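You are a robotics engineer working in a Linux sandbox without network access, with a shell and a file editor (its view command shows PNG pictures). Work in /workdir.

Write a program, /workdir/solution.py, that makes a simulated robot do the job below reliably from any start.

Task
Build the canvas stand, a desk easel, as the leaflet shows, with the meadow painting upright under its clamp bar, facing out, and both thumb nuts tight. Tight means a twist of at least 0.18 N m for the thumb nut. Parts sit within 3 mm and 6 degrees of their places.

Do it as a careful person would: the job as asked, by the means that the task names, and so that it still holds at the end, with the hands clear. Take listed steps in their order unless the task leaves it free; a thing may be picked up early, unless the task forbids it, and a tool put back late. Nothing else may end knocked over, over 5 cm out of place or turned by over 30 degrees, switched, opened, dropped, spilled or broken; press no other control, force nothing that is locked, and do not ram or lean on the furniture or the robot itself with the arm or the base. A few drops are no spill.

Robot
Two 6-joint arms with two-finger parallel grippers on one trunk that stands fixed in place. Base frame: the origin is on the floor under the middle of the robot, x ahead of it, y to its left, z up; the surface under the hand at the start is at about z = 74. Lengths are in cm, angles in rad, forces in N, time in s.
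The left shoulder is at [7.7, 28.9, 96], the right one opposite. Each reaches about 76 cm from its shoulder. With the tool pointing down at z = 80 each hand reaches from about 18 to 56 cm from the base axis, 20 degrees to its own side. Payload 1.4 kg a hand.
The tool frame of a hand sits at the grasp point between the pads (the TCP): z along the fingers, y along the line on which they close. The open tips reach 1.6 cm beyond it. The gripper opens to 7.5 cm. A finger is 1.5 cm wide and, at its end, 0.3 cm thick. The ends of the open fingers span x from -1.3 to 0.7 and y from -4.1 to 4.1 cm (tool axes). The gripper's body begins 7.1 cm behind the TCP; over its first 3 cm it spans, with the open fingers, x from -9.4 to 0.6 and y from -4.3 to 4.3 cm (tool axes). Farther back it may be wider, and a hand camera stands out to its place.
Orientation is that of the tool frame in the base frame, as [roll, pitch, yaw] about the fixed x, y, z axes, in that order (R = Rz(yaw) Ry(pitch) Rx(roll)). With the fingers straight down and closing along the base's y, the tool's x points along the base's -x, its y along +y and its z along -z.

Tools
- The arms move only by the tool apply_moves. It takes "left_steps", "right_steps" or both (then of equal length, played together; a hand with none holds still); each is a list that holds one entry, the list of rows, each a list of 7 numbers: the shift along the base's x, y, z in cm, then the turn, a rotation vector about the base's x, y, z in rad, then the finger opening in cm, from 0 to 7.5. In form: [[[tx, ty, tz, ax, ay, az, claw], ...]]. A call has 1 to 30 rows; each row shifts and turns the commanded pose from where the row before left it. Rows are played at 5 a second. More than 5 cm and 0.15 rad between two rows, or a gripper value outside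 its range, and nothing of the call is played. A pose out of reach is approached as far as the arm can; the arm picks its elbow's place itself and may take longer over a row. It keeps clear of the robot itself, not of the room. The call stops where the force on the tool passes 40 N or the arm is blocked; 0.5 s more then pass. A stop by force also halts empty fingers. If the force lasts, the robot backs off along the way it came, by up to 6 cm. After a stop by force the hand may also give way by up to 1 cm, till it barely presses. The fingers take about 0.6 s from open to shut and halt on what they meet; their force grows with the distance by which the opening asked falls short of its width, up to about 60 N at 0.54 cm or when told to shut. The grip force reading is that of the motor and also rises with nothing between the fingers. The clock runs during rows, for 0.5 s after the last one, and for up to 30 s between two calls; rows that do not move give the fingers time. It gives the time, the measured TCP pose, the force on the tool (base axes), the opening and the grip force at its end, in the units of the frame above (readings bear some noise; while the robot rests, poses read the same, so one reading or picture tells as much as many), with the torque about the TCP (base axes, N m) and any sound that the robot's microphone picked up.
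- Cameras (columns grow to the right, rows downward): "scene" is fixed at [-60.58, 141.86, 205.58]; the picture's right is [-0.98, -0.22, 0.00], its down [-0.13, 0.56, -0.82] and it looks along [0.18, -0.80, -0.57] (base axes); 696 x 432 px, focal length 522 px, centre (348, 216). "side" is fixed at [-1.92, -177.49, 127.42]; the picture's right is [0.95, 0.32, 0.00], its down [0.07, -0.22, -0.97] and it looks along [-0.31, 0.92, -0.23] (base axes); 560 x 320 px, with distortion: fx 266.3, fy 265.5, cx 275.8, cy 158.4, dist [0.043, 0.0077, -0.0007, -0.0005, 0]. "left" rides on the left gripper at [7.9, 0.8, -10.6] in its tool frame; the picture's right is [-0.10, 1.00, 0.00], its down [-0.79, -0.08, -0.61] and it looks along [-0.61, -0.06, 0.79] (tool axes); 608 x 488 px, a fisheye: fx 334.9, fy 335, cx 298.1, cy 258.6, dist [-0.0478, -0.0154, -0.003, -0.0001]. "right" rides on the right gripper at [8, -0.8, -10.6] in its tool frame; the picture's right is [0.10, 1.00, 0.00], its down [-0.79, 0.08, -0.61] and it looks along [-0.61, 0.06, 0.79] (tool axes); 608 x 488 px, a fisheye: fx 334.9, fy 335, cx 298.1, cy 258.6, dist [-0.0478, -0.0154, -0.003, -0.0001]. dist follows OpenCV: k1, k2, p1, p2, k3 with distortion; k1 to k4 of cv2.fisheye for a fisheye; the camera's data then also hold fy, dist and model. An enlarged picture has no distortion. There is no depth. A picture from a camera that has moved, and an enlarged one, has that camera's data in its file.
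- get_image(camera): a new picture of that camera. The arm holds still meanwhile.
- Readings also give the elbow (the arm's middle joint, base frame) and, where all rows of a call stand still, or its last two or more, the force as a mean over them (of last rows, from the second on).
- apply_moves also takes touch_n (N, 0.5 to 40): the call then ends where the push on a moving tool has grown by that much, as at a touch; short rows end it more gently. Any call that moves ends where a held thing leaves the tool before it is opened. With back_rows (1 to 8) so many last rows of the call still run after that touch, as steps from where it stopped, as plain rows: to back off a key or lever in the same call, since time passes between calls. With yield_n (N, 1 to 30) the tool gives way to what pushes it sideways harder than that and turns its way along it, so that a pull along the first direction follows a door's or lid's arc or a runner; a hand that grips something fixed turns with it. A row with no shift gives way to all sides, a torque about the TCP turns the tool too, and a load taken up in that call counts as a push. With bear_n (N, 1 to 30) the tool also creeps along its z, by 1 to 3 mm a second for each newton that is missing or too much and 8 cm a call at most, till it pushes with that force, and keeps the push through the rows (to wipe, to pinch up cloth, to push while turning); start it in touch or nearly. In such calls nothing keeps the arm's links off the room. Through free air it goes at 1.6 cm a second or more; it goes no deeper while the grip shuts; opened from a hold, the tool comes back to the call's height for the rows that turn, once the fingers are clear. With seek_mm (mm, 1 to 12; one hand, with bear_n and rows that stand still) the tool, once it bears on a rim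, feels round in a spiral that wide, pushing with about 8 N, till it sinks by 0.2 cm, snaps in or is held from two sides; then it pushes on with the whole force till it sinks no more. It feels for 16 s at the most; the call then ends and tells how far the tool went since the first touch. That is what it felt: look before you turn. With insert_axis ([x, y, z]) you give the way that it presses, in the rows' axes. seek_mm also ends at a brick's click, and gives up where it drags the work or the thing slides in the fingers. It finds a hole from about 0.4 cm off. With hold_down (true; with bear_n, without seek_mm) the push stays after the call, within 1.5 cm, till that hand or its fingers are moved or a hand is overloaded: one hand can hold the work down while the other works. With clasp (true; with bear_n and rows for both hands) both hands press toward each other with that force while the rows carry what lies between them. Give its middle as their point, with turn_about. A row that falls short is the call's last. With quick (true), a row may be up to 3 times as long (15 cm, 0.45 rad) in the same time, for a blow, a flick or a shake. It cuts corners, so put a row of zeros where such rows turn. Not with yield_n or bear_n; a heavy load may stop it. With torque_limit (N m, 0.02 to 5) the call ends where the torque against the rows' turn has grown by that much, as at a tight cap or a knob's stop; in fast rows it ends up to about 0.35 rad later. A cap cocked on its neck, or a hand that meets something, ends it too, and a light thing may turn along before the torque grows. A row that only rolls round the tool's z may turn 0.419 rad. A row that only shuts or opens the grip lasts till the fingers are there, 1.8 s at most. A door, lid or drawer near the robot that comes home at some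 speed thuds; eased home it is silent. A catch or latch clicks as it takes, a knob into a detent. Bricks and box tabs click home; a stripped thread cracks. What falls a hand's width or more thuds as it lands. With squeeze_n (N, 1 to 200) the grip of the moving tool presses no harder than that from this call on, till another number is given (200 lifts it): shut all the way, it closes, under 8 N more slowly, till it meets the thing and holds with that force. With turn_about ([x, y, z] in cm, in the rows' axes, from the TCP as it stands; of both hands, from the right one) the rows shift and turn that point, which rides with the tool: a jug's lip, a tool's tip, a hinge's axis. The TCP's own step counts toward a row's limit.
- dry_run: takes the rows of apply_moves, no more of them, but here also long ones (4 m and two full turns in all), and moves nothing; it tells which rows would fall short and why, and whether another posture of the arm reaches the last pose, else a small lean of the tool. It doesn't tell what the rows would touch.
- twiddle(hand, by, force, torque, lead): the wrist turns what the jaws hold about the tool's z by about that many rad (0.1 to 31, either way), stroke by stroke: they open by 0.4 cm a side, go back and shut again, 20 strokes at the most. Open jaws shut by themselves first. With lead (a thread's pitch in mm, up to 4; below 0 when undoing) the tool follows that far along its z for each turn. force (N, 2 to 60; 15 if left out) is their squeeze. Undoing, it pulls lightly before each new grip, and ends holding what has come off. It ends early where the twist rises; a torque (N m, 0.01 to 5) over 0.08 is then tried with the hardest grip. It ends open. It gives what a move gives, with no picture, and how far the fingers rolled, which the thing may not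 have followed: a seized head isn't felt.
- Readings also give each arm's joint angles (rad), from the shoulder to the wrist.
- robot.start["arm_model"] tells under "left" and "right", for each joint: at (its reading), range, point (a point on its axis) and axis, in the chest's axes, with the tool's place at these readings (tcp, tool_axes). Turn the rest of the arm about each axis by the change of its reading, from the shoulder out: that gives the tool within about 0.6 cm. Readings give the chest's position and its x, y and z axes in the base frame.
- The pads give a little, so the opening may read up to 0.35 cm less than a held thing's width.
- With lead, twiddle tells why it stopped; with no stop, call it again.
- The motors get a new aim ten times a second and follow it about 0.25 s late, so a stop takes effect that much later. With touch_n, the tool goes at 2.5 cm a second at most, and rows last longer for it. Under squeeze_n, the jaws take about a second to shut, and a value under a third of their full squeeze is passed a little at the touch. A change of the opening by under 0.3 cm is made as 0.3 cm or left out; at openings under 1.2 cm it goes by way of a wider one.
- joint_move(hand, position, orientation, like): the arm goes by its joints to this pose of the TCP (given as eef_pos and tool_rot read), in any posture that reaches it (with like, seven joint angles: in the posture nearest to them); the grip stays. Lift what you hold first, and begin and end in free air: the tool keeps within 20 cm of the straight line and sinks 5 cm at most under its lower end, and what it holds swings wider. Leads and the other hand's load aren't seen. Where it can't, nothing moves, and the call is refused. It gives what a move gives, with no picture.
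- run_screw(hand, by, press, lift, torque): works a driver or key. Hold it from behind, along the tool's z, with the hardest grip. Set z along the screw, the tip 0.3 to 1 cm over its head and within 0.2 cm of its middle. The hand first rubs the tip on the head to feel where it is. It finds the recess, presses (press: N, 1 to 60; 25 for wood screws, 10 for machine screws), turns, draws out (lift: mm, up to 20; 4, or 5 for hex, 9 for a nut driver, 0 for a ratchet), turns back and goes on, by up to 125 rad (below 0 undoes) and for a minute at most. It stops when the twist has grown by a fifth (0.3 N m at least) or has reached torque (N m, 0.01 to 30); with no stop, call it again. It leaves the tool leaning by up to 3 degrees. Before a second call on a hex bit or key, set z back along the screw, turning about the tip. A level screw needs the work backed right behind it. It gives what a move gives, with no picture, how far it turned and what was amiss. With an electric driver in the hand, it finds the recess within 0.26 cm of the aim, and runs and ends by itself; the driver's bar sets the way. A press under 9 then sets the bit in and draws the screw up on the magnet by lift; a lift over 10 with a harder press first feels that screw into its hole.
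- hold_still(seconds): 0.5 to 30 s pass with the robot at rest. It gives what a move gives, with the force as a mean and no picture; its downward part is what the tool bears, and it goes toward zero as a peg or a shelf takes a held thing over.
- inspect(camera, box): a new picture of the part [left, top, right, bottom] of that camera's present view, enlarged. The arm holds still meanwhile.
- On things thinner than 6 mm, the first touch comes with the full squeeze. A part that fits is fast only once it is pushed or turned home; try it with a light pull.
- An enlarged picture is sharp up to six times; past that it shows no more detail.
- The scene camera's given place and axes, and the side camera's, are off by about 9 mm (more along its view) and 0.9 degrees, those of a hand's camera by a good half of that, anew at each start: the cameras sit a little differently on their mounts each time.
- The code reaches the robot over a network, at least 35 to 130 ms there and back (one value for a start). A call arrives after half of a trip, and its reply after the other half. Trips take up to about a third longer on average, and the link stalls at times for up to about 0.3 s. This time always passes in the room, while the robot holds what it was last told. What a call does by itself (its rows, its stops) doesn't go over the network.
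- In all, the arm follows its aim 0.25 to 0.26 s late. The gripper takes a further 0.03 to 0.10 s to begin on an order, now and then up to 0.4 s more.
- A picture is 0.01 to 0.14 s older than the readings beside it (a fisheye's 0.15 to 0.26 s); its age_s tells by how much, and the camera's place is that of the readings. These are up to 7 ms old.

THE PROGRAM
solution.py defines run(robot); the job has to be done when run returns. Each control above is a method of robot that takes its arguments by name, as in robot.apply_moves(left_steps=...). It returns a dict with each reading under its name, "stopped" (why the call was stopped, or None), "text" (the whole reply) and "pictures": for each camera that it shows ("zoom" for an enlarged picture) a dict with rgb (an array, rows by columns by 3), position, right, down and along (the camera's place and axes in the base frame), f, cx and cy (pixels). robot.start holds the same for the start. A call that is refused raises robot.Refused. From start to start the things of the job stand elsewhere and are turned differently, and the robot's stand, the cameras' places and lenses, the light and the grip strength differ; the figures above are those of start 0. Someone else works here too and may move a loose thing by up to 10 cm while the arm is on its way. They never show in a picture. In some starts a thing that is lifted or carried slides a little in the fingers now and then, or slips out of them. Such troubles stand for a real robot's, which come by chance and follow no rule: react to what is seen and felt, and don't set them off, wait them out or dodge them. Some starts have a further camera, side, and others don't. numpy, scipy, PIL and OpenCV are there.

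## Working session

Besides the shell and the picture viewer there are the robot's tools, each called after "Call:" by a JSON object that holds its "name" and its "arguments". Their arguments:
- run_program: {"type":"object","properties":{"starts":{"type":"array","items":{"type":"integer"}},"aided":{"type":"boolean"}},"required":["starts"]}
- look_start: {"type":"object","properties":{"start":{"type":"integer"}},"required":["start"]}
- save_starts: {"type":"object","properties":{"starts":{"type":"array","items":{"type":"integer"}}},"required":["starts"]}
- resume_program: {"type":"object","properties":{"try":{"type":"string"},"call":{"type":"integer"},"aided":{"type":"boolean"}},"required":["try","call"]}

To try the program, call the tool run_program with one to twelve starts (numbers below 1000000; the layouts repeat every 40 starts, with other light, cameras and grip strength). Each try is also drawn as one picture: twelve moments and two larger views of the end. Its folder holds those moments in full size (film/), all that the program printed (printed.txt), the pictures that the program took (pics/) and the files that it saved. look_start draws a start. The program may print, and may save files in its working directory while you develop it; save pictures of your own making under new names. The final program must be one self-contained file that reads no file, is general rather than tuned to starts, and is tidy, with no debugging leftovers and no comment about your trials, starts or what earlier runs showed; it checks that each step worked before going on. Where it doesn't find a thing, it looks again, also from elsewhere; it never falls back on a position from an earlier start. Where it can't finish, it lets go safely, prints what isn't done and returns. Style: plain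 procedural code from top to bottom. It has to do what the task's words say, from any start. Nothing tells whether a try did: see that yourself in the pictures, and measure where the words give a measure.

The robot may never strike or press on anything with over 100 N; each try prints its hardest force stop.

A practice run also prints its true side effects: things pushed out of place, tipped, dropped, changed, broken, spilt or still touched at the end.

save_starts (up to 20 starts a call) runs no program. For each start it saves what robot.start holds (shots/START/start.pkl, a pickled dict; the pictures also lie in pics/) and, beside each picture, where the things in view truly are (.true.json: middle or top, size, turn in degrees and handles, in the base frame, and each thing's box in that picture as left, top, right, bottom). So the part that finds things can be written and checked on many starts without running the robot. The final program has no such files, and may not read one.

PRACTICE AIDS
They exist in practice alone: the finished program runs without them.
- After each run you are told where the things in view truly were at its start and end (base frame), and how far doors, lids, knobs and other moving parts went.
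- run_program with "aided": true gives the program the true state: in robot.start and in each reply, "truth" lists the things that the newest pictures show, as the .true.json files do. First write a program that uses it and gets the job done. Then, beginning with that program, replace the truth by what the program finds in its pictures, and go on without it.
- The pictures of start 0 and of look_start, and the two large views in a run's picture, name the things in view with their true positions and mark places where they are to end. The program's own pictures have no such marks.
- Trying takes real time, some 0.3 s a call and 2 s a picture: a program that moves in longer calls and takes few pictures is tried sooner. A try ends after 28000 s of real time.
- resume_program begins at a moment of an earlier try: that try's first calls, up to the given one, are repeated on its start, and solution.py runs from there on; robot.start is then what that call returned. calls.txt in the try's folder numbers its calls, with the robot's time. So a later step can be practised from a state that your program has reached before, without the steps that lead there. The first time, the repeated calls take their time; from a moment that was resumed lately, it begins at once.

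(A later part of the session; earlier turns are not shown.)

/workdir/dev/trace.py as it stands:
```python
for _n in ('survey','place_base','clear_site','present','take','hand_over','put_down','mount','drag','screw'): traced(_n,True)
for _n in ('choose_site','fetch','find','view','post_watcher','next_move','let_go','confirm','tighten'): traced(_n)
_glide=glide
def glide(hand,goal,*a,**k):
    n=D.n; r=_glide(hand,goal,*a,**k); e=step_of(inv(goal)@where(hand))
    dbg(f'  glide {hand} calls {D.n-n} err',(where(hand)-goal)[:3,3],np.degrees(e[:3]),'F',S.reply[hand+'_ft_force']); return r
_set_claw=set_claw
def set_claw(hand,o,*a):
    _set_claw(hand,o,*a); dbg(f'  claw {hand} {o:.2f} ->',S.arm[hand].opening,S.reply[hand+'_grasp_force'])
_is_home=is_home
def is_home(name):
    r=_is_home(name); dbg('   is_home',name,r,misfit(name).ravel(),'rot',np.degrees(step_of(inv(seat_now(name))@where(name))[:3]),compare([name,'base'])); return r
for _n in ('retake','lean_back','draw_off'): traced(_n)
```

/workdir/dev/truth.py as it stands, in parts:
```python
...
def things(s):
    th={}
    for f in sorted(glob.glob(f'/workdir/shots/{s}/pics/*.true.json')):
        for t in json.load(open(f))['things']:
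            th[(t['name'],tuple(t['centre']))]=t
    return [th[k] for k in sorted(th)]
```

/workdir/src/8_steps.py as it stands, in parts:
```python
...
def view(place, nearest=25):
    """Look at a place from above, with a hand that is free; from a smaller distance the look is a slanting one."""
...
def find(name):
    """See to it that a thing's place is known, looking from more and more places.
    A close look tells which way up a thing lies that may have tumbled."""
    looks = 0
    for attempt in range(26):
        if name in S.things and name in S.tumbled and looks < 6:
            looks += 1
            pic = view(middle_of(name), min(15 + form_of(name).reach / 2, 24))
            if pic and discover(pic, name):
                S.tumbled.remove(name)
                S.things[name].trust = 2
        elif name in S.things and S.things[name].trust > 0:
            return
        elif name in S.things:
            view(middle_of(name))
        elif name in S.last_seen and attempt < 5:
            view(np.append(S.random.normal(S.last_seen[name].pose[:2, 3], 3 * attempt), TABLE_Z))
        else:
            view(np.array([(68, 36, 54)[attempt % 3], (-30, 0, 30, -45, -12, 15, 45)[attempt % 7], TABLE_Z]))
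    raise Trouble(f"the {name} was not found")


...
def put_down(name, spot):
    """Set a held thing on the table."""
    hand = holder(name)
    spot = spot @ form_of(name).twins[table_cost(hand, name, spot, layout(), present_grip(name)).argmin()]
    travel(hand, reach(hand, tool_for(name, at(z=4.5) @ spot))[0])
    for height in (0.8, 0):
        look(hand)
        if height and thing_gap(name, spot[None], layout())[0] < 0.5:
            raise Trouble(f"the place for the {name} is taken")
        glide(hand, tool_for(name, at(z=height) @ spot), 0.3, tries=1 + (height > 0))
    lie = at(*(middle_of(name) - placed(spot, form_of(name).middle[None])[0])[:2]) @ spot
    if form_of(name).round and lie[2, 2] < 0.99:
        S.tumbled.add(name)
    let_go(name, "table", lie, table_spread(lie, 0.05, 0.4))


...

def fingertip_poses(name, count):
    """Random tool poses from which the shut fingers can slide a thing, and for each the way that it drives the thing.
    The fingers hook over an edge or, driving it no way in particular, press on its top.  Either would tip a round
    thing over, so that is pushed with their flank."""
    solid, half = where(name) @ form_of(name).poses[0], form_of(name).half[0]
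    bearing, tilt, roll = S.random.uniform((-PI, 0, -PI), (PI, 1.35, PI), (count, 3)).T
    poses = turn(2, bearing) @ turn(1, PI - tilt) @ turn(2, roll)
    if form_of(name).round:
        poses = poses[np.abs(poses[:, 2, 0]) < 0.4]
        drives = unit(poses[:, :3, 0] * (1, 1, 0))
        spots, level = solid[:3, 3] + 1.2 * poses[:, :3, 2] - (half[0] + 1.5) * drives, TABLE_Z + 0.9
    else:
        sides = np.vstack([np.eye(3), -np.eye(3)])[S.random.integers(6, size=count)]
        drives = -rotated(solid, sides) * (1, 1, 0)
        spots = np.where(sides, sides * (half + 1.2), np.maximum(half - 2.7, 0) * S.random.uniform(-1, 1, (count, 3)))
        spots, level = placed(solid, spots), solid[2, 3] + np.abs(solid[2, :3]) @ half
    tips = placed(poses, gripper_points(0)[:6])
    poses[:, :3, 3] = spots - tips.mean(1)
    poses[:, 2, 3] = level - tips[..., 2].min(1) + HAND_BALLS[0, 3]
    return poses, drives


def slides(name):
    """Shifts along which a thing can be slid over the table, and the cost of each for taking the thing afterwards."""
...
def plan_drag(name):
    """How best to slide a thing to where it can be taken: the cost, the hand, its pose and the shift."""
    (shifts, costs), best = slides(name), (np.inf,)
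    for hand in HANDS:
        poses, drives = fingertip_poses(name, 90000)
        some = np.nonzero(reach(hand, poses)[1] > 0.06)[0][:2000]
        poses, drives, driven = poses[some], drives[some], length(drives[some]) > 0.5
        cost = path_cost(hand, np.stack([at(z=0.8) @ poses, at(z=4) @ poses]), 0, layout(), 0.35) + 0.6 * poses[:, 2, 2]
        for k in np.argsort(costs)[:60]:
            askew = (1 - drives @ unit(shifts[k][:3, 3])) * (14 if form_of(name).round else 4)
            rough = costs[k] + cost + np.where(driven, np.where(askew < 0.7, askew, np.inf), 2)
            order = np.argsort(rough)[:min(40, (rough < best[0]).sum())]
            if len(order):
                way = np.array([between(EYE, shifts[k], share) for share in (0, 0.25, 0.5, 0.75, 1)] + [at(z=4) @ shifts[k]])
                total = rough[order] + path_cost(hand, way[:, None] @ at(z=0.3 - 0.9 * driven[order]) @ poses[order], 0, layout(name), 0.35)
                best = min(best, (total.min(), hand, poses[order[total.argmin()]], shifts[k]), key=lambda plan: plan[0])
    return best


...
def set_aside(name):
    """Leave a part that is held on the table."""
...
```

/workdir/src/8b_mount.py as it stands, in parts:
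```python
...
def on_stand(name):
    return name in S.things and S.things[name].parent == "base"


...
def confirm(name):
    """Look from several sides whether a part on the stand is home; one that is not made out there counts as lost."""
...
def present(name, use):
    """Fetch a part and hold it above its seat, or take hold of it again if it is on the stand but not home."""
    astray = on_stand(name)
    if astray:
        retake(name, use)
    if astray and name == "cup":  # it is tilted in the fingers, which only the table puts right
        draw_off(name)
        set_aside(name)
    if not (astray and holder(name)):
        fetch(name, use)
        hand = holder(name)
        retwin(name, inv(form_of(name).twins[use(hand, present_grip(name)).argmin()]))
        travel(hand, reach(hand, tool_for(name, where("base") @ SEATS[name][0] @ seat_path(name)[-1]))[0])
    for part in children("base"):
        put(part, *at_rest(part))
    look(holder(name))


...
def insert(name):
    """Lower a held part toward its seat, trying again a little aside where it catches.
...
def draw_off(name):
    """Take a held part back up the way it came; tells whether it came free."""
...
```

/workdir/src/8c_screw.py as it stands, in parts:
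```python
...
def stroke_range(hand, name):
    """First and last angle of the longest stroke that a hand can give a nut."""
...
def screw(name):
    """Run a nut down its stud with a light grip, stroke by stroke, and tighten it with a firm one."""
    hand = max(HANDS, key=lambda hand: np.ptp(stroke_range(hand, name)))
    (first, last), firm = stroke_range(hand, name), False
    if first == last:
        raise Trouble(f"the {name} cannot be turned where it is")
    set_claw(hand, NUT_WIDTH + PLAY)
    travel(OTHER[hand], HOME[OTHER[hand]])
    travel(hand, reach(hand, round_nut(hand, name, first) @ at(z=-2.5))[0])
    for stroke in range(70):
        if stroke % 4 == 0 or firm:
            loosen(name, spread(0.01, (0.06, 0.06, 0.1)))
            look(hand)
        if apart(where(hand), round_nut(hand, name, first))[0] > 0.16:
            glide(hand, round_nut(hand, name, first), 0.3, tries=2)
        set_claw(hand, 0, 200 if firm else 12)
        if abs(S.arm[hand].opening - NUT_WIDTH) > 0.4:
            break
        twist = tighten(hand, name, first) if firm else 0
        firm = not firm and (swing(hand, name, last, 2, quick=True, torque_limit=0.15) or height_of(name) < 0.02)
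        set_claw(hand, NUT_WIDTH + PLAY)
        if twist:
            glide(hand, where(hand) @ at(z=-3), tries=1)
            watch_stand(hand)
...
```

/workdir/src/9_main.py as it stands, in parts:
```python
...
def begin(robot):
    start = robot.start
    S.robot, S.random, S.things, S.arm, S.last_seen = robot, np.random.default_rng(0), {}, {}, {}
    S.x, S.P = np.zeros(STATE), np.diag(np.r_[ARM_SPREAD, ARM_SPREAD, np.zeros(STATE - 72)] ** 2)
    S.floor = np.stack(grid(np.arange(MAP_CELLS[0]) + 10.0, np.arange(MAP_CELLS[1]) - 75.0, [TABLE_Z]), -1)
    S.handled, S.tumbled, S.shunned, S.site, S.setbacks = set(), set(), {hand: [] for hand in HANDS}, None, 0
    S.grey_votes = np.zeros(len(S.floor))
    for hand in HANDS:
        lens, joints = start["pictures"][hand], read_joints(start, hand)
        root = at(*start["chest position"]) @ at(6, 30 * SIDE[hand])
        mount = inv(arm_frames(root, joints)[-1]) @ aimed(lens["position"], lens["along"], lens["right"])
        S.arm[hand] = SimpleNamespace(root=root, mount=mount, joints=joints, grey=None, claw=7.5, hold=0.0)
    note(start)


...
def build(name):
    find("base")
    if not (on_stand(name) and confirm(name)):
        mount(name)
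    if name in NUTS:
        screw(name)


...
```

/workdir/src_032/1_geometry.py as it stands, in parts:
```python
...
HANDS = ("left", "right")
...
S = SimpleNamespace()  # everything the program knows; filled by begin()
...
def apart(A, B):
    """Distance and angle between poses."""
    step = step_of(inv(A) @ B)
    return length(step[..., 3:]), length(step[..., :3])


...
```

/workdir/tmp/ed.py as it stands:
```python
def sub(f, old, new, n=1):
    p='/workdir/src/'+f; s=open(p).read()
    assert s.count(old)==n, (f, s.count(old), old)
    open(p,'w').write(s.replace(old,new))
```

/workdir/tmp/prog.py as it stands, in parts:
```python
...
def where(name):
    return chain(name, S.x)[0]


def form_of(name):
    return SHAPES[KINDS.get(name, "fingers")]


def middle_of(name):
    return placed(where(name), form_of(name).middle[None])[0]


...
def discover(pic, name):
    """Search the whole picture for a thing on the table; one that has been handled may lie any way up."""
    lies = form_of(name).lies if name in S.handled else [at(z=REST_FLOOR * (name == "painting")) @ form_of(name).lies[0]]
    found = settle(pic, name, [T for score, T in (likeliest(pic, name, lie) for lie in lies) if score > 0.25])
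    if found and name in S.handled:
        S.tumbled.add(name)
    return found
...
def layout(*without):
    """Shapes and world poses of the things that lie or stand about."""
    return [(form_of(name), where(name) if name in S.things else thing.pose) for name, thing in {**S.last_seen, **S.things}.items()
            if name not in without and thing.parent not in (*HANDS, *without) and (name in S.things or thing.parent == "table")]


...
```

```bash
cd /workdir; cat tmp/g1.py; grep -n "nut\|twins\|round" src/2_shapes.py | head -40; grep -n "SQUEEZE" src/*.py; sed -n 1,141p src/6_planning.py
```

```text
import sys; sys.path.insert(0,'/workdir/dev')
from tools import *
r=sys.argv[1]; name=sys.argv[2]; ims=[]
for n in map(int,sys.argv[3:]):
    load_ck(r,n); t=time.time()
    sh,c=slides(name); o=np.argsort(c)[:5]
    print(n,'at',middle_of(name),'up',where(name)[2,:3],'remote',remote(name),'slides',len(sh),[(sh[k][:2,3].round(1).tolist(),round(c[k],1)) for k in o])
    for _ in range(2):
        cost,*plan=plan_drag(name); print('  plan',round(cost,2),*([plan[0],plan[1][:3,3],plan[1][:3,2],plan[2][:2,3]] if plan else []),round(time.time()-t))
    ims.append(plan_view(n,4))
mont(ims,'tmp/a.png',3)
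7:    "walnut": ((-0.62, 0.42, 0.33), (0.42, 0.10, 0.14)),
30:    """Samples round the outer (outward 1) or the inner (outward -1) rim of a flat face."""
81:def shape(solids, marks=(), lies=(EYE,), twins=(EYE,), flip=None):
83:    twins: the turns that leave it unchanged; flip: a turn that leaves it looking much the same."""
85:                           corner=np.array([s.corner for s in solids]), twins=np.array(twins), flip=flip)
98:    form.round = len(twins) > 2
157:                         twins=(EYE, HALF_TURN), flip=at(z=20.7) @ turn(0, PI)),
158:        "ledge": bar((20, 5.2, 1.4), -1.3, (2.08, 1.28), "walnut", lies=ROLLS, flip=at(y=-2.6) @ HALF_TURN,
159:                     extra=[box(at(0, -3.58, 1.75), (20, 0.64, 0.7), "walnut", 0.1)]),
161:                         twins=(EYE, HALF_TURN)),
164:        "head rail": bar((15.6, 2.4, 1.2), 0, (0.8,), "walnut", lies=ROLLS[[0, 2]], twins=(EYE, HALF_TURN)),
165:        "nut": shape([drum(0.4, 1.4, 1.3, "brass"), drum(0, 0.4, 0.8, "brass")],
167:                     lies=ROLLS[:3], twins=SPINS),
168:        "cup": shape([drum(0, 4.2, 1.85, "pale")], circle(4.2 * Z, 1.52, Z, -1, "pale"), lies=ROLLS[:3], twins=SPINS),
180:         "head rail": "head rail", "cup": "cup", "nut 1": "nut", "nut 2": "nut"}
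183:NUTS = ("nut 1", "nut 2")
188:THREAD = 0.7  # a nut slides down its stud to this height before the thread takes it
200:    "nut 1": (LEANING @ at(-6, 0, NECK + 1.2), [STUD - NECK - 1.2]),
201:    "nut 2": (LEANING @ at(6, 0, NECK + 1.2), [STUD - NECK - 1.2]),
src/6b_grips.py:5:SQUEEZE = {"nut": 30, "cup": 15, "painting": 30}
src/6b_grips.py:30:    form, squeeze = SHAPES[kind], SQUEEZE.get(kind, 55)
src/8_steps.py:168:    set_claw(hand, 0, SQUEEZE.get(KINDS[name], 200))
# ------------------------------------------------------------------------------------ reach and room

TRUNK = shape([box(at(3, 0, 82), (28, 87, 10), None), box(at(-5, 0, 100), (10, 10, 120), None),
               box(at(6, 30, 94), (11, 11, 16), None), box(at(6, -30, 94), (11, 11, 16), None),
               box(at(65, 76, 88), (60, 16, 28), None), box(at(65, -76, 88), (60, 16, 28), None)])
BALL_SLACK = np.r_[0.3 * (HAND_BALLS[:, 4] == 0), [0.8] * len(ARM_BALLS)]
FLOOR_CREDIT = np.r_[0.15 * (HAND_BALLS[:, 2] > 0), [0] * len(ARM_BALLS)]  # fingertips may go nearer to the table
OUTER_BALLS = np.r_[np.arange(len(HAND_BALLS)), np.arange(3, len(ARM_BALLS)) + len(HAND_BALLS)]
HORIZON = 4.0
HOME = {hand: np.array([0.55 * SIDE[hand], -0.55, 1.95, 1.25, 0, 0]) for hand in HANDS}


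def reach(hand, T):
    """True joint angles for tool poses, and the room (about in rad) that is left to the arm's limits."""
    offsets, _, flange = S.x[ARM_SLOT[hand]].reshape(6, 6)[:3]
    joints, stretch = arm_joints(true_root(hand), T @ inv(nudge(flange)))
    read = joints - offsets
    return joints, np.minimum(np.minimum(read - JOINT_LOW, JOINT_HIGH - read).min(-1), stretch / 5)


def layout(*without):
    """Shapes and world poses of the things that lie or stand about."""
    return [(form_of(name), where(name) if name in S.things else thing.pose) for name, thing in {**S.last_seen, **S.things}.items()
            if name not in without and thing.parent not in (*HANDS, *without) and (name in S.things or thing.parent == "table")]


def stand_before(name, site):
    """Shapes and world poses of the stand at a site, as it is when this part's turn comes."""
    earlier = list(SEATS)[:list(SEATS).index(name)] if name in SEATS else []
    return [(form_of("base"), site)] + [(form_of(part), site @ SEATS[part][0]) for part in earlier]


def gap_to(form, T, points, radii=0.0):
    """How far balls stay from a thing, up to the horizon."""
    radii, gaps = np.broadcast_to(radii, points.shape[:-1]), np.full(points.shape[:-1], HORIZON)
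    near = length(points - placed(T, form.middle[None])) < form.reach + HORIZON + radii
    gaps[near] = np.minimum(depth_to(T @ form.poses, form.half, form.corner, points[near]).min(0) - radii[near], HORIZON)
    return gaps.min(-1)


def arm_gap(hand, joints, opening, world):
    """How far an arm stays from the table, the trunk and the things."""
    centres, radii = ball_centres(hand, joints, opening)[..., OUTER_BALLS, :], (BALL_RADII + BALL_SLACK)[OUTER_BALLS]
    as_read = arm_frames(S.arm[hand].root, joints - S.x[ARM_SLOT[hand]][:6])[-1]  # the robot's own guard goes by this
    gaps = [(centres[..., 2] - TABLE_Z - radii + FLOOR_CREDIT[OUTER_BALLS]).min(-1), gap_to(TRUNK, EYE, centres, radii),
            gap_to(TRUNK, EYE, placed(as_read, gripper_points(opening)), HAND_BALLS[:, 3] + 0.5)]
    return np.minimum.reduce(gaps + [gap_to(form, T, centres, radii) for form, T in world])


def thing_gap(name, poses, world):
    """How far a thing in each of these poses stays from the trunk and the other things."""
    form = form_of(name)
    skin = placed(poses, form.skin[::2])
    gaps = gap_to(TRUNK, EYE, skin)
    for other, T in world:
        near = length(placed(poses, form.middle[None]) - placed(T, other.middle[None]))[..., 0] \
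            < form.reach + other.reach + HORIZON
        if near.any():
            theirs = placed(inv(poses[near]) @ T, other.skin[::3])
            gaps[near] = np.minimum.reduce([gaps[near], gap_to(other, T, skin[near]), gap_to(form, EYE, theirs)])
    return gaps


def bulk(hand, joints, load=True):
    """An arm and what it holds as balls: centres and radii."""
    centres = [ball_centres(hand, joints, S.arm[hand].opening)]
    for name in children(hand) if load else ():
        centres.append(placed(true_frames(hand, joints)[-1] @ S.things[name].pose, form_of(name).skin[::6]))
    centres = np.concatenate(centres, -2)
    return centres, np.r_[BALL_RADII, np.zeros(centres.shape[-2] - len(BALL_RADII))]


def balls_gap(mine, my_radii, theirs, their_radii):
    squares = dot(mine, mine)[..., None] + dot(theirs, theirs)[..., None, :] - 2 * mine @ np.swapaxes(theirs, -1, -2)
    return ((np.sqrt(np.maximum(squares, 0)) - their_radii).min(-1) - my_radii).min(-1)


def mutual_gap(hand, joints, others, load=True):
    """How far an arm stays from the other arm in any of the given postures."""
    mine = bulk(hand, joints)
    return np.minimum.reduce([balls_gap(*mine, *bulk(OTHER[hand], other, load)) for other in np.atleast_2d(others)])


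def travel_gap(hand, joints, world):
    """The least gap of an arm with its load in these postures."""
    gaps = np.minimum(arm_gap(hand, joints, S.arm[hand].opening, world),
                      mutual_gap(hand, joints, true_joints(OTHER[hand])) - 2)
    for name in children(hand):
        poses = true_frames(hand, joints)[-1] @ S.things[name].pose
        skin = placed(poses, form_of(name).skin[::3])
        links = ball_centres(hand, joints, 0)[..., len(HAND_BALLS):len(HAND_BALLS) + 11, :]
        gaps = np.minimum.reduce([gaps, thing_gap(name, poses, world), skin[..., 2].min(-1) - TABLE_Z,
                                  length(skin[..., None, :] - links[..., None, :, :]).min((-1, -2)) - 4.5])
    return gaps


def waypoints(hand, start, goal, world, margin):
    """Postures to go by: ways out of a cramped start and goal, and a scatter between them with the arm raised."""
    low, high, count = JOINT_LOW + 0.15, JOINT_HIGH - 0.15, 500
    groups = []
    for end in (start, goal):
        near = np.clip(end + S.random.uniform(0.05, 0.25, (200, 1)) * S.random.normal(size=(200, 6)), low, high)
        groups.append(near[np.argsort(3 * np.abs(near - end).max(1) - travel_gap(hand, near, world))[:10]])
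    vias = start + S.random.uniform(0, 1, (count, 1)) * (goal - start) + S.random.uniform(0, 1, (count, 1)) * (
        S.random.normal(size=(count, 6)) * 0.6 - (0, 0.7, 0, 0, 0, 0))
    vias = np.clip(vias, low + (0, 0.45, 0.55, 0, 0, 0), high)
    return np.vstack([start, goal, *groups, vias[travel_gap(hand, vias, world) > margin + 0.5][:70]])


def route(hand, goal, margin=2.5):
    """Joint waypoints from where the arm is to the goal, clear of everything; None if none is found."""
    world, start = layout(), true_joints(hand)
    ends = travel_gap(hand, np.array([start, goal]), world)

    def free(a, b):
        way = np.linspace(a, b, int(np.abs(b - a).max() / 0.025) + 2)
        need = np.minimum.reduce([margin + 0 * way[:, 0], ends[0] - 0.3 + 6 * np.abs(way - start).max(1),
                                  ends[1] - 0.3 + 6 * np.abs(way - goal).max(1)])
        return all((travel_gap(hand, way[part], world) >= need[part]).all()
                   for part in (slice(2, None, 5), slice(None)) if len(way[part]))

    if mutual_gap(hand, goal, true_joints(OTHER[hand]), load=False) < 1.5:
        return None
    if free(start, goal):
        return np.array([goal])
    nodes, checked = waypoints(hand, start, goal, world, margin), set()
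    effort = length((nodes[:, None] - nodes) * (1.5, 1.5, 1.2, 0.7, 0.7, 0.5)) + 0.2
    for _ in range(200):
        before, path = dijkstra(effort, indices=1, return_predecessors=True)[1], [0]
        while path[-1] != 1 and before[0] >= 0:
            path.append(before[path[-1]])
        for a, b in zip(path, path[1:]):
            if (a, b) not in checked and not free(nodes[a], nodes[b]):
                effort[[a, b]] *= 1.04
                effort[:, [a, b]] *= 1.04
                effort[a, b] = effort[b, a] = np.inf
                break
            checked.add((a, b))
        else:
            return nodes[path[1:]] if len(path) > 1 else None
    return None
```

```bash
cd /workdir; cp -r src src_035; cat > tmp/e.py <<'EOF'
import sys; sys.path.insert(0,'tmp')
from ed import sub
sub('8_steps.py','''    A close look tells which way up a thing lies that may have tumbled."""
    looks = 0
    for attempt in range(26):
        if name in S.things and name in S.tumbled and looks < 6:
            looks += 1
            pic = view(middle_of(name), min(15 + form_of(name).reach / 2, 24))
            if pic and discover(pic, name):
                S.tumbled.remove(name)
                S.things[name].trust = 2
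''','''    Two close looks that agree tell which way up a thing lies that may have tumbled."""
    looks, before = 0, None
    for attempt in range(28):
        if name in S.things and name in S.tumbled and looks < 8:
            looks += 1
            pic = view(middle_of(name), min(15 + form_of(name).reach / 2, 24))
            if pic and discover(pic, name):
                S.things[name].trust = 2
                if before is not None and apart(before, where(name) @ form_of(name).twins)[1].min() < 0.6:
                    S.tumbled.remove(name)
                before = where(name)
''')
sub('8_steps.py','''    if form_of(name).round and lie[2, 2] < 0.99:
        S.tumbled.add(name)
''','''    if form_of(name).round:
        S.tumbled.add(name)
''')
sub('8b_mount.py','''    if astray and name == "cup":  # it is tilted in the fingers, which only the table puts right
''','''    if astray and (name == "cup" or name in S.upturned):  # only the table puts these right
        S.upturned.discard(name)
''')
sub('8c_screw.py','''    for stroke in range(70):
        if stroke % 4 == 0 or firm:
''','''    for stroke in range(70):
        turned += 0 if firm else first - last
        if turned > 80:  # that is far more than the stud's thread takes
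            S.upturned.add(name)
            break
        if stroke % 4 == 0 or firm:
''')
sub('8c_screw.py','''    (first, last), firm = stroke_range(hand, name), False
''','''    (first, last), firm, turned = stroke_range(hand, name), False, 0
''')
sub('9_main.py','''    S.handled, S.tumbled, S.shunned, S.site, S.setbacks = set(), set(), {hand: [] for hand in HANDS}, None, 0
''','''    S.handled, S.tumbled, S.upturned = set(), set(), set()
    S.shunned, S.site, S.setbacks = {hand: [] for hand in HANDS}, None, 0
''')
sub('9_main.py','''    if not (on_stand(name) and confirm(name)):
''','''    if name in S.upturned or not (on_stand(name) and confirm(name)):
''')
sub('8_steps.py','''def fingertip_poses(name, count):
''','''def fingertip_poses(name, count, flank):
''')
sub('8_steps.py','''    The fingers hook over an edge or, driving it no way in particular, press on its top.  Either would tip a round
    thing over, so that is pushed with their flank."""''','''    The fingers hook over an edge or, driving it no way in particular, press on its top.  Either may tip a round
    thing over, so that is better pushed with their flank."""''')
sub('8_steps.py','''    if form_of(name).round:
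        poses = poses[np.abs(poses[:, 2, 0]) < 0.4]
''','''    if flank:
        poses = poses[np.abs(poses[:, 2, 0]) < 0.4]
''')
sub('8_steps.py','''    (shifts, costs), best = slides(name), (np.inf,)
    for hand in HANDS:
        poses, drives = fingertip_poses(name, 90000)
''','''    (shifts, costs), best, is_round = slides(name), (np.inf,), form_of(name).round
    for flank, hand in product({is_round, False}, HANDS):
        poses, drives = fingertip_poses(name, 90000, flank)
''')
sub('8_steps.py','''0, layout(), 0.35) + 0.6 * poses[:, 2, 2]
''','''0, layout(), 0.35) + 0.6 * poses[:, 2, 2]
        cost += 2.5 * (is_round and not flank)
''')
sub('8_steps.py','''(14 if form_of(name).round else 4)''','''(14 if is_round else 4)''')
EOF
python3 tmp/e.py; sed -n 1,22p src/1_geometry.py; grep -n "SPINS" src/*.py; grep -n "def apart" -A6 src/1_geometry.py; grep -n "def path_cost" -A22 src/6b_grips.py; grep -n "tumbled" dev/*.py
```

```text
"""Build the canvas stand with the meadow painting in it.

The hand cameras find the parts by fitting their shapes to the pictures; the same fits calibrate
both arms.  A small planner picks arms, grasps and paths.  Every step is checked by sight or feel.
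Lengths are in cm, angles in rad, forces in N; poses are 4 x 4 matrices and may come in stacks.
"""
from contextlib import suppress
from copy import deepcopy
from types import SimpleNamespace

import cv2
import numpy as np
from scipy.sparse.csgraph import dijkstra
from scipy.spatial.transform import Rotation

PI = np.pi
EYE = np.eye(4)
HANDS = ("left", "right")
OTHER = {"left": "right", "right": "left"}
SIDE = {"left": 1, "right": -1}
TABLE_Z = 74.0

src/2_shapes.py:126:SPINS = turn(2, np.arange(24) * PI / 12)
src/2_shapes.py:167:                     lies=ROLLS[:3], twins=SPINS),
src/2_shapes.py:168:        "cup": shape([drum(0, 4.2, 1.85, "pale")], circle(4.2 * Z, 1.52, Z, -1, "pale"), lies=ROLLS[:3], twins=SPINS),
118:def apart(A, B):
119-    """Distance and angle between poses."""
120-    step = step_of(inv(A) @ B)
121-    return length(step[..., 3:]), length(step[..., :3])
122-
123-
124-def grid(*ranges):
95:def path_cost(hand, poses, opening, world, least):
96-    """Cost of taking the tool through each column of poses; infinite where it cannot go.
97-    Without a world only the arm's reach is judged."""
98-    joints, room = reach(hand, poses)
99-    room = np.where(np.abs(np.diff(joints, axis=0)).max(0).max(-1) < 1.2, room.min(0), 0)
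100-    cost = np.where(room > least / 6, 0.08 / np.maximum(room, 0.05), np.inf)
101-    for posture in S.shunned[hand]:
102-        cost += 1.5 * (np.abs(joints[0] - posture).max(-1) < 0.25)
103-    opening = np.broadcast_to(np.minimum(opening, 7.5), cost.shape)
104-    for station in joints if world is not None else ():
105-        left = np.argwhere(np.isfinite(cost))
106-        for some in (tuple(left[first:first + 400].T) for first in range(0, len(left), 400)):
107-            gap = arm_gap(hand, station[some], opening[some], world)
108-            cost[some] += np.where(gap > least, 0.3 / len(joints) / np.maximum(gap, 0.3), np.inf)
109-    return cost
110-
111-
112-def table_cost(hand, name, T, world, grips):
113-    """Cost of picking up or putting down a thing at T, for each twin turn and grip."""
114-    poses = T[..., None, None, :, :] @ form_of(name).twins[:, None] @ grips.pose
115-    level, cost = np.abs(poses[..., 2, 1]) < 0.15, np.full(poses.shape[:-2], np.inf)
116-    poses, width = poses[level], np.broadcast_to(grips.width, level.shape)[level]
117-    cost[level] = path_cost(hand, np.stack([poses, backed(poses, 5), at(z=4.5) @ poses]), width + PLAY, world, grips.least)
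```

```bash
cd /workdir; grep -n "last_seen" src/*.py; cat > tmp/e.py <<'EOF'
import sys; sys.path.insert(0,'tmp')
from ed import sub
sub('1_geometry.py','''from copy import deepcopy
''','''from copy import deepcopy
from itertools import product
''')
sub('8_steps.py','''    if form_of(name).round:
        S.tumbled.add(name)
''','''    if form_of(name).round and (lie[2, 2] < 0.99 or name in S.last_seen):
        S.tumbled.add(name)
''')
sub('8b_mount.py','''        S.upturned.discard(name)
        draw_off(name)
        set_aside(name)
''','''        S.upturned.discard(name)
        S.tumbled.add(name)
        draw_off(name)
        set_aside(name)
''')
EOF
python3 tmp/e.py; bash dev/build.sh; grep -n "def load_ck" -A16 dev/tools.py; cat dev/x_go.py; python3 tmp/g1.py 035_start94 'nut 1' 32 107 621 2>&1 | cut -c1-330
```

```text
src/4_estimate.py:120:    S.last_seen[name] = SimpleNamespace(pose=where(name), parent=S.things[name].parent)
src/6_planning.py:23:    return [(form_of(name), where(name) if name in S.things else thing.pose) for name, thing in {**S.last_seen, **S.things}.items()
src/8_steps.py:105:        elif name in S.last_seen and attempt < 5:
src/8_steps.py:106:            view(np.append(S.random.normal(S.last_seen[name].pose[:2, 3], 3 * attempt), TABLE_Z))
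src/9_main.py:7:    S.robot, S.random, S.things, S.arm, S.last_seen = robot, np.random.default_rng(0), {}, {}, {}
40:def load_ck(r,n):
41-    vars(S).update(pickle.load(open(f'{run_dir(r)}/ck_{n}.pkl','rb')))
42-    S.robot=SimpleNamespace(start=pickle.load(open(f'{run_dir(r)}/start.pkl','rb')))
43-def st_list(r): return [int(f[-8:-4]) for f in sorted(glob.glob(run_dir(r)+'/st/*.pkl'))]
44-def fmt(sh): return ' '.join(f'{n}={v:.2f}' for n,v in sh.items())
45-def plan_view(title='',k=5):
46-    im=np.full((int(95*k),int(130*k),3),235,np.uint8)
47-    px=lambda p:np.stack([(65-p[...,1])*k,(95-p[...,0])*k],-1).astype(np.int32)
48-    for h in (30,-30):
49-        for r in (50,60,70): cv2.circle(im,tuple(px(np.array([6,h])).tolist()),r*k,(200,200,200),1)
50-    cv2.rectangle(im,tuple(px(np.array([17,43])).tolist()),tuple(px(np.array([0,-43])).tolist()),(80,80,80),-1)
51-    if getattr(S,'site',None) is not None: cv2.polylines(im,[cv2.convexHull(px(placed(S.site,form_of('base').skin)))],True,(0,0,255),1)
52-    for n in S.things:
53-        f=form_of(n); c={'leaflet':(255,255,255),'clamp bar':(60,140,60),'ledge':(40,60,120),'head rail':(40,60,120),'painting':(200,150,50),'cup':(180,180,180),'nut':(0,190,220)}.get(KINDS[n],(110,170,210))
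54-        for T,h in zip(where(n)@f.poses,f.half):
55-            hull=cv2.convexHull(px(placed(T,np.stack(grid(*[(-a,a) for a in h]),-1)))); cv2.fillConvexPoly(im,hull,c); cv2.polylines(im,[hull],True,(0,0,0),1)
56-    cv2.putText(im,str(title),(5,20),0,0.7,(0,0,0),2); return im

def _run(robot):
    begin(robot)
    todo=list(SEATS)[list(SEATS).index(FROM):]
    try:
        for name in todo: persist(build,name)
    except Trouble as t: print('Giving up',t)
    for hand in HANDS: travel(hand,HOME[hand])
32 at [31.522  5.506 74.689] up [-0. -0.  1.] remote False slides 120 [([0.3, -3.0], np.float64(0.6)), ([3.1, -0.3], np.float64(0.6)), ([2.3, -2.3], np.float64(0.6)), ([0.7, -3.1], np.float64(0.6)), ([2.7, -1.7], np.float64(0.6))]
  plan 0.93 right [30.851  7.896 76.544] [-0.107  0.384 -0.917] [ 0.876 -3.011] 28
  plan 0.98 right [30.334  7.695 76.56 ] [-0.096  0.328 -0.94 ] [ 1.686 -2.634] 44
107 at [31.58   5.496 74.678] up [-0. -0.  1.] remote False slides 120 [([1.8, -2.5], np.float64(0.6)), ([3.1, -0.4], np.float64(0.6)), ([3.3, -0.7], np.float64(0.6)), ([3.0, -1.4], np.float64(0.6)), ([2.6, -2.1], np.float64(0.6))]
  plan 0.93 right [32.723  7.706 76.557] [ 0.026  0.394 -0.919] [-1.375 -2.826] 26
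  plan 0.96 right [32.356  7.864 76.561] [ 0.173  0.288 -0.942] [-1.053 -3.296] 41
621 at [ 35.804 -19.73   99.059] up [ 0.002 -0.215  0.977] remote False slides 120 [([-3.2, -2.5], np.float64(0.8)), ([-4.2, -2.8], np.float64(0.8)), ([3.7, -0.1], np.float64(0.8)), ([-4.9, -4.3], np.float64(0.9)), ([-1.6, -3.7], np.float64(0.9))]
  plan 3.67 right [ 34.073 -17.257 101.59 ] [ 0.627  0.013 -0.779] [ 1.468 -8.105] 7
  plan 3.63 right [ 34.137 -17.568 101.574] [ 0.573  0.246 -0.782] [ 1.787 -7.202] 11
```

```bash
cd /workdir; python3 tmp/g1.py 035_start94 'nut 2' 32 107 621 2>&1 | cut -c1-330
```

```text
32 at [70.526 -1.185 74.674] up [-0.    -0.001  1.   ] remote True slides 120 [([-5.4, 3.3], np.float64(1.3)), ([-3.6, -6.1], np.float64(1.4)), ([-5.1, 2.2], np.float64(1.4)), ([-5.8, 4.5], np.float64(1.4)), ([-4.8, -8.1], np.float64(1.4))]
  plan 5.67 right [71.936 -1.165 76.652] [ 0.682  0.48  -0.552] [-5.009 -3.093] 4
  plan 6.4 right [69.462 -1.327 76.663] [ 0.678  0.262 -0.687] [-4.677  1.966] 7
107 at [69.615  4.665 74.682] up [-0. -0.  1.] remote True slides 120 [([-2.8, -2.0], np.float64(0.9)), ([-2.3, -2.6], np.float64(0.9)), ([-4.3, -1.8], np.float64(0.9)), ([-4.0, -3.6], np.float64(1.0)), ([-5.7, -1.3], np.float64(1.0))]
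  plan 4.52 left [70.953  4.501 76.537] [ 0.776 -0.271 -0.569] [-7.84   0.765] 6
  plan 4.34 left [70.928  4.634 76.483] [ 0.795 -0.37  -0.48 ] [-6.942  1.513] 10
621 at [69.674  4.712 74.666] up [ 0.001 -0.001  1.   ] remote True slides 120 [([-3.3, -2.1], np.float64(0.9)), ([-3.2, -2.5], np.float64(0.9)), ([-4.3, -1.2], np.float64(0.9)), ([-4.1, -1.8], np.float64(0.9)), ([-4.2, -2.8], np.float64(1.0))]
  plan 4.35 left [71.032  4.693 76.599] [ 0.745 -0.395 -0.538] [-4.811  0.858] 5
  plan 4.28 left [70.928  4.586 76.546] [ 0.806 -0.316 -0.501] [-4.221  0.818] 9
```

View /workdir/tmp/a.png

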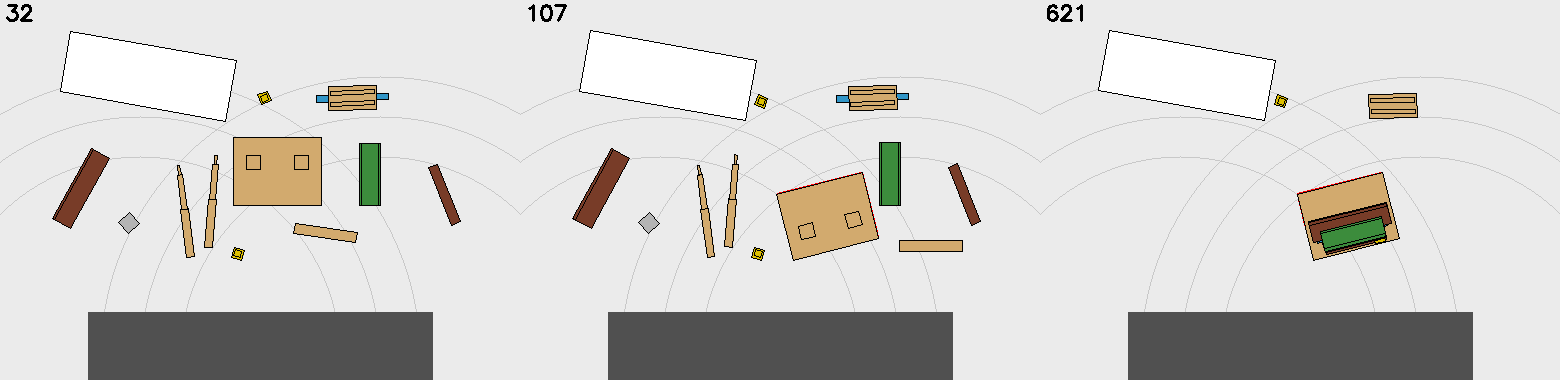

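```bash
cd /workdir; bash dev/build.sh; python3 -c "import ast;ast.parse(open('solution.py').read())"; cat dev/build.sh; grep -n LIMIT dev/hook.py
```

```text
#!/bin/bash
# build.sh [extra.py] [RUN CALL]
cd /workdir && cat $(LC_ALL=C ls src/[0-9]*.py) > tmp/prog.py && cat tmp/prog.py dev/hook.py dev/trace.py > solution.py
[ -n "$1" ] && [ "$1" != "-" ] && cat "$1" >> solution.py
[ -n "$2" ] && echo "RESUME=('$(basename $(ls -d runs/$2*))',$3)" >> solution.py
python3 -m py_compile solution.py
18:            if time.time()-D.t0>LIMIT: raise SystemError('dev time limit')
96:LIMIT=4500
```

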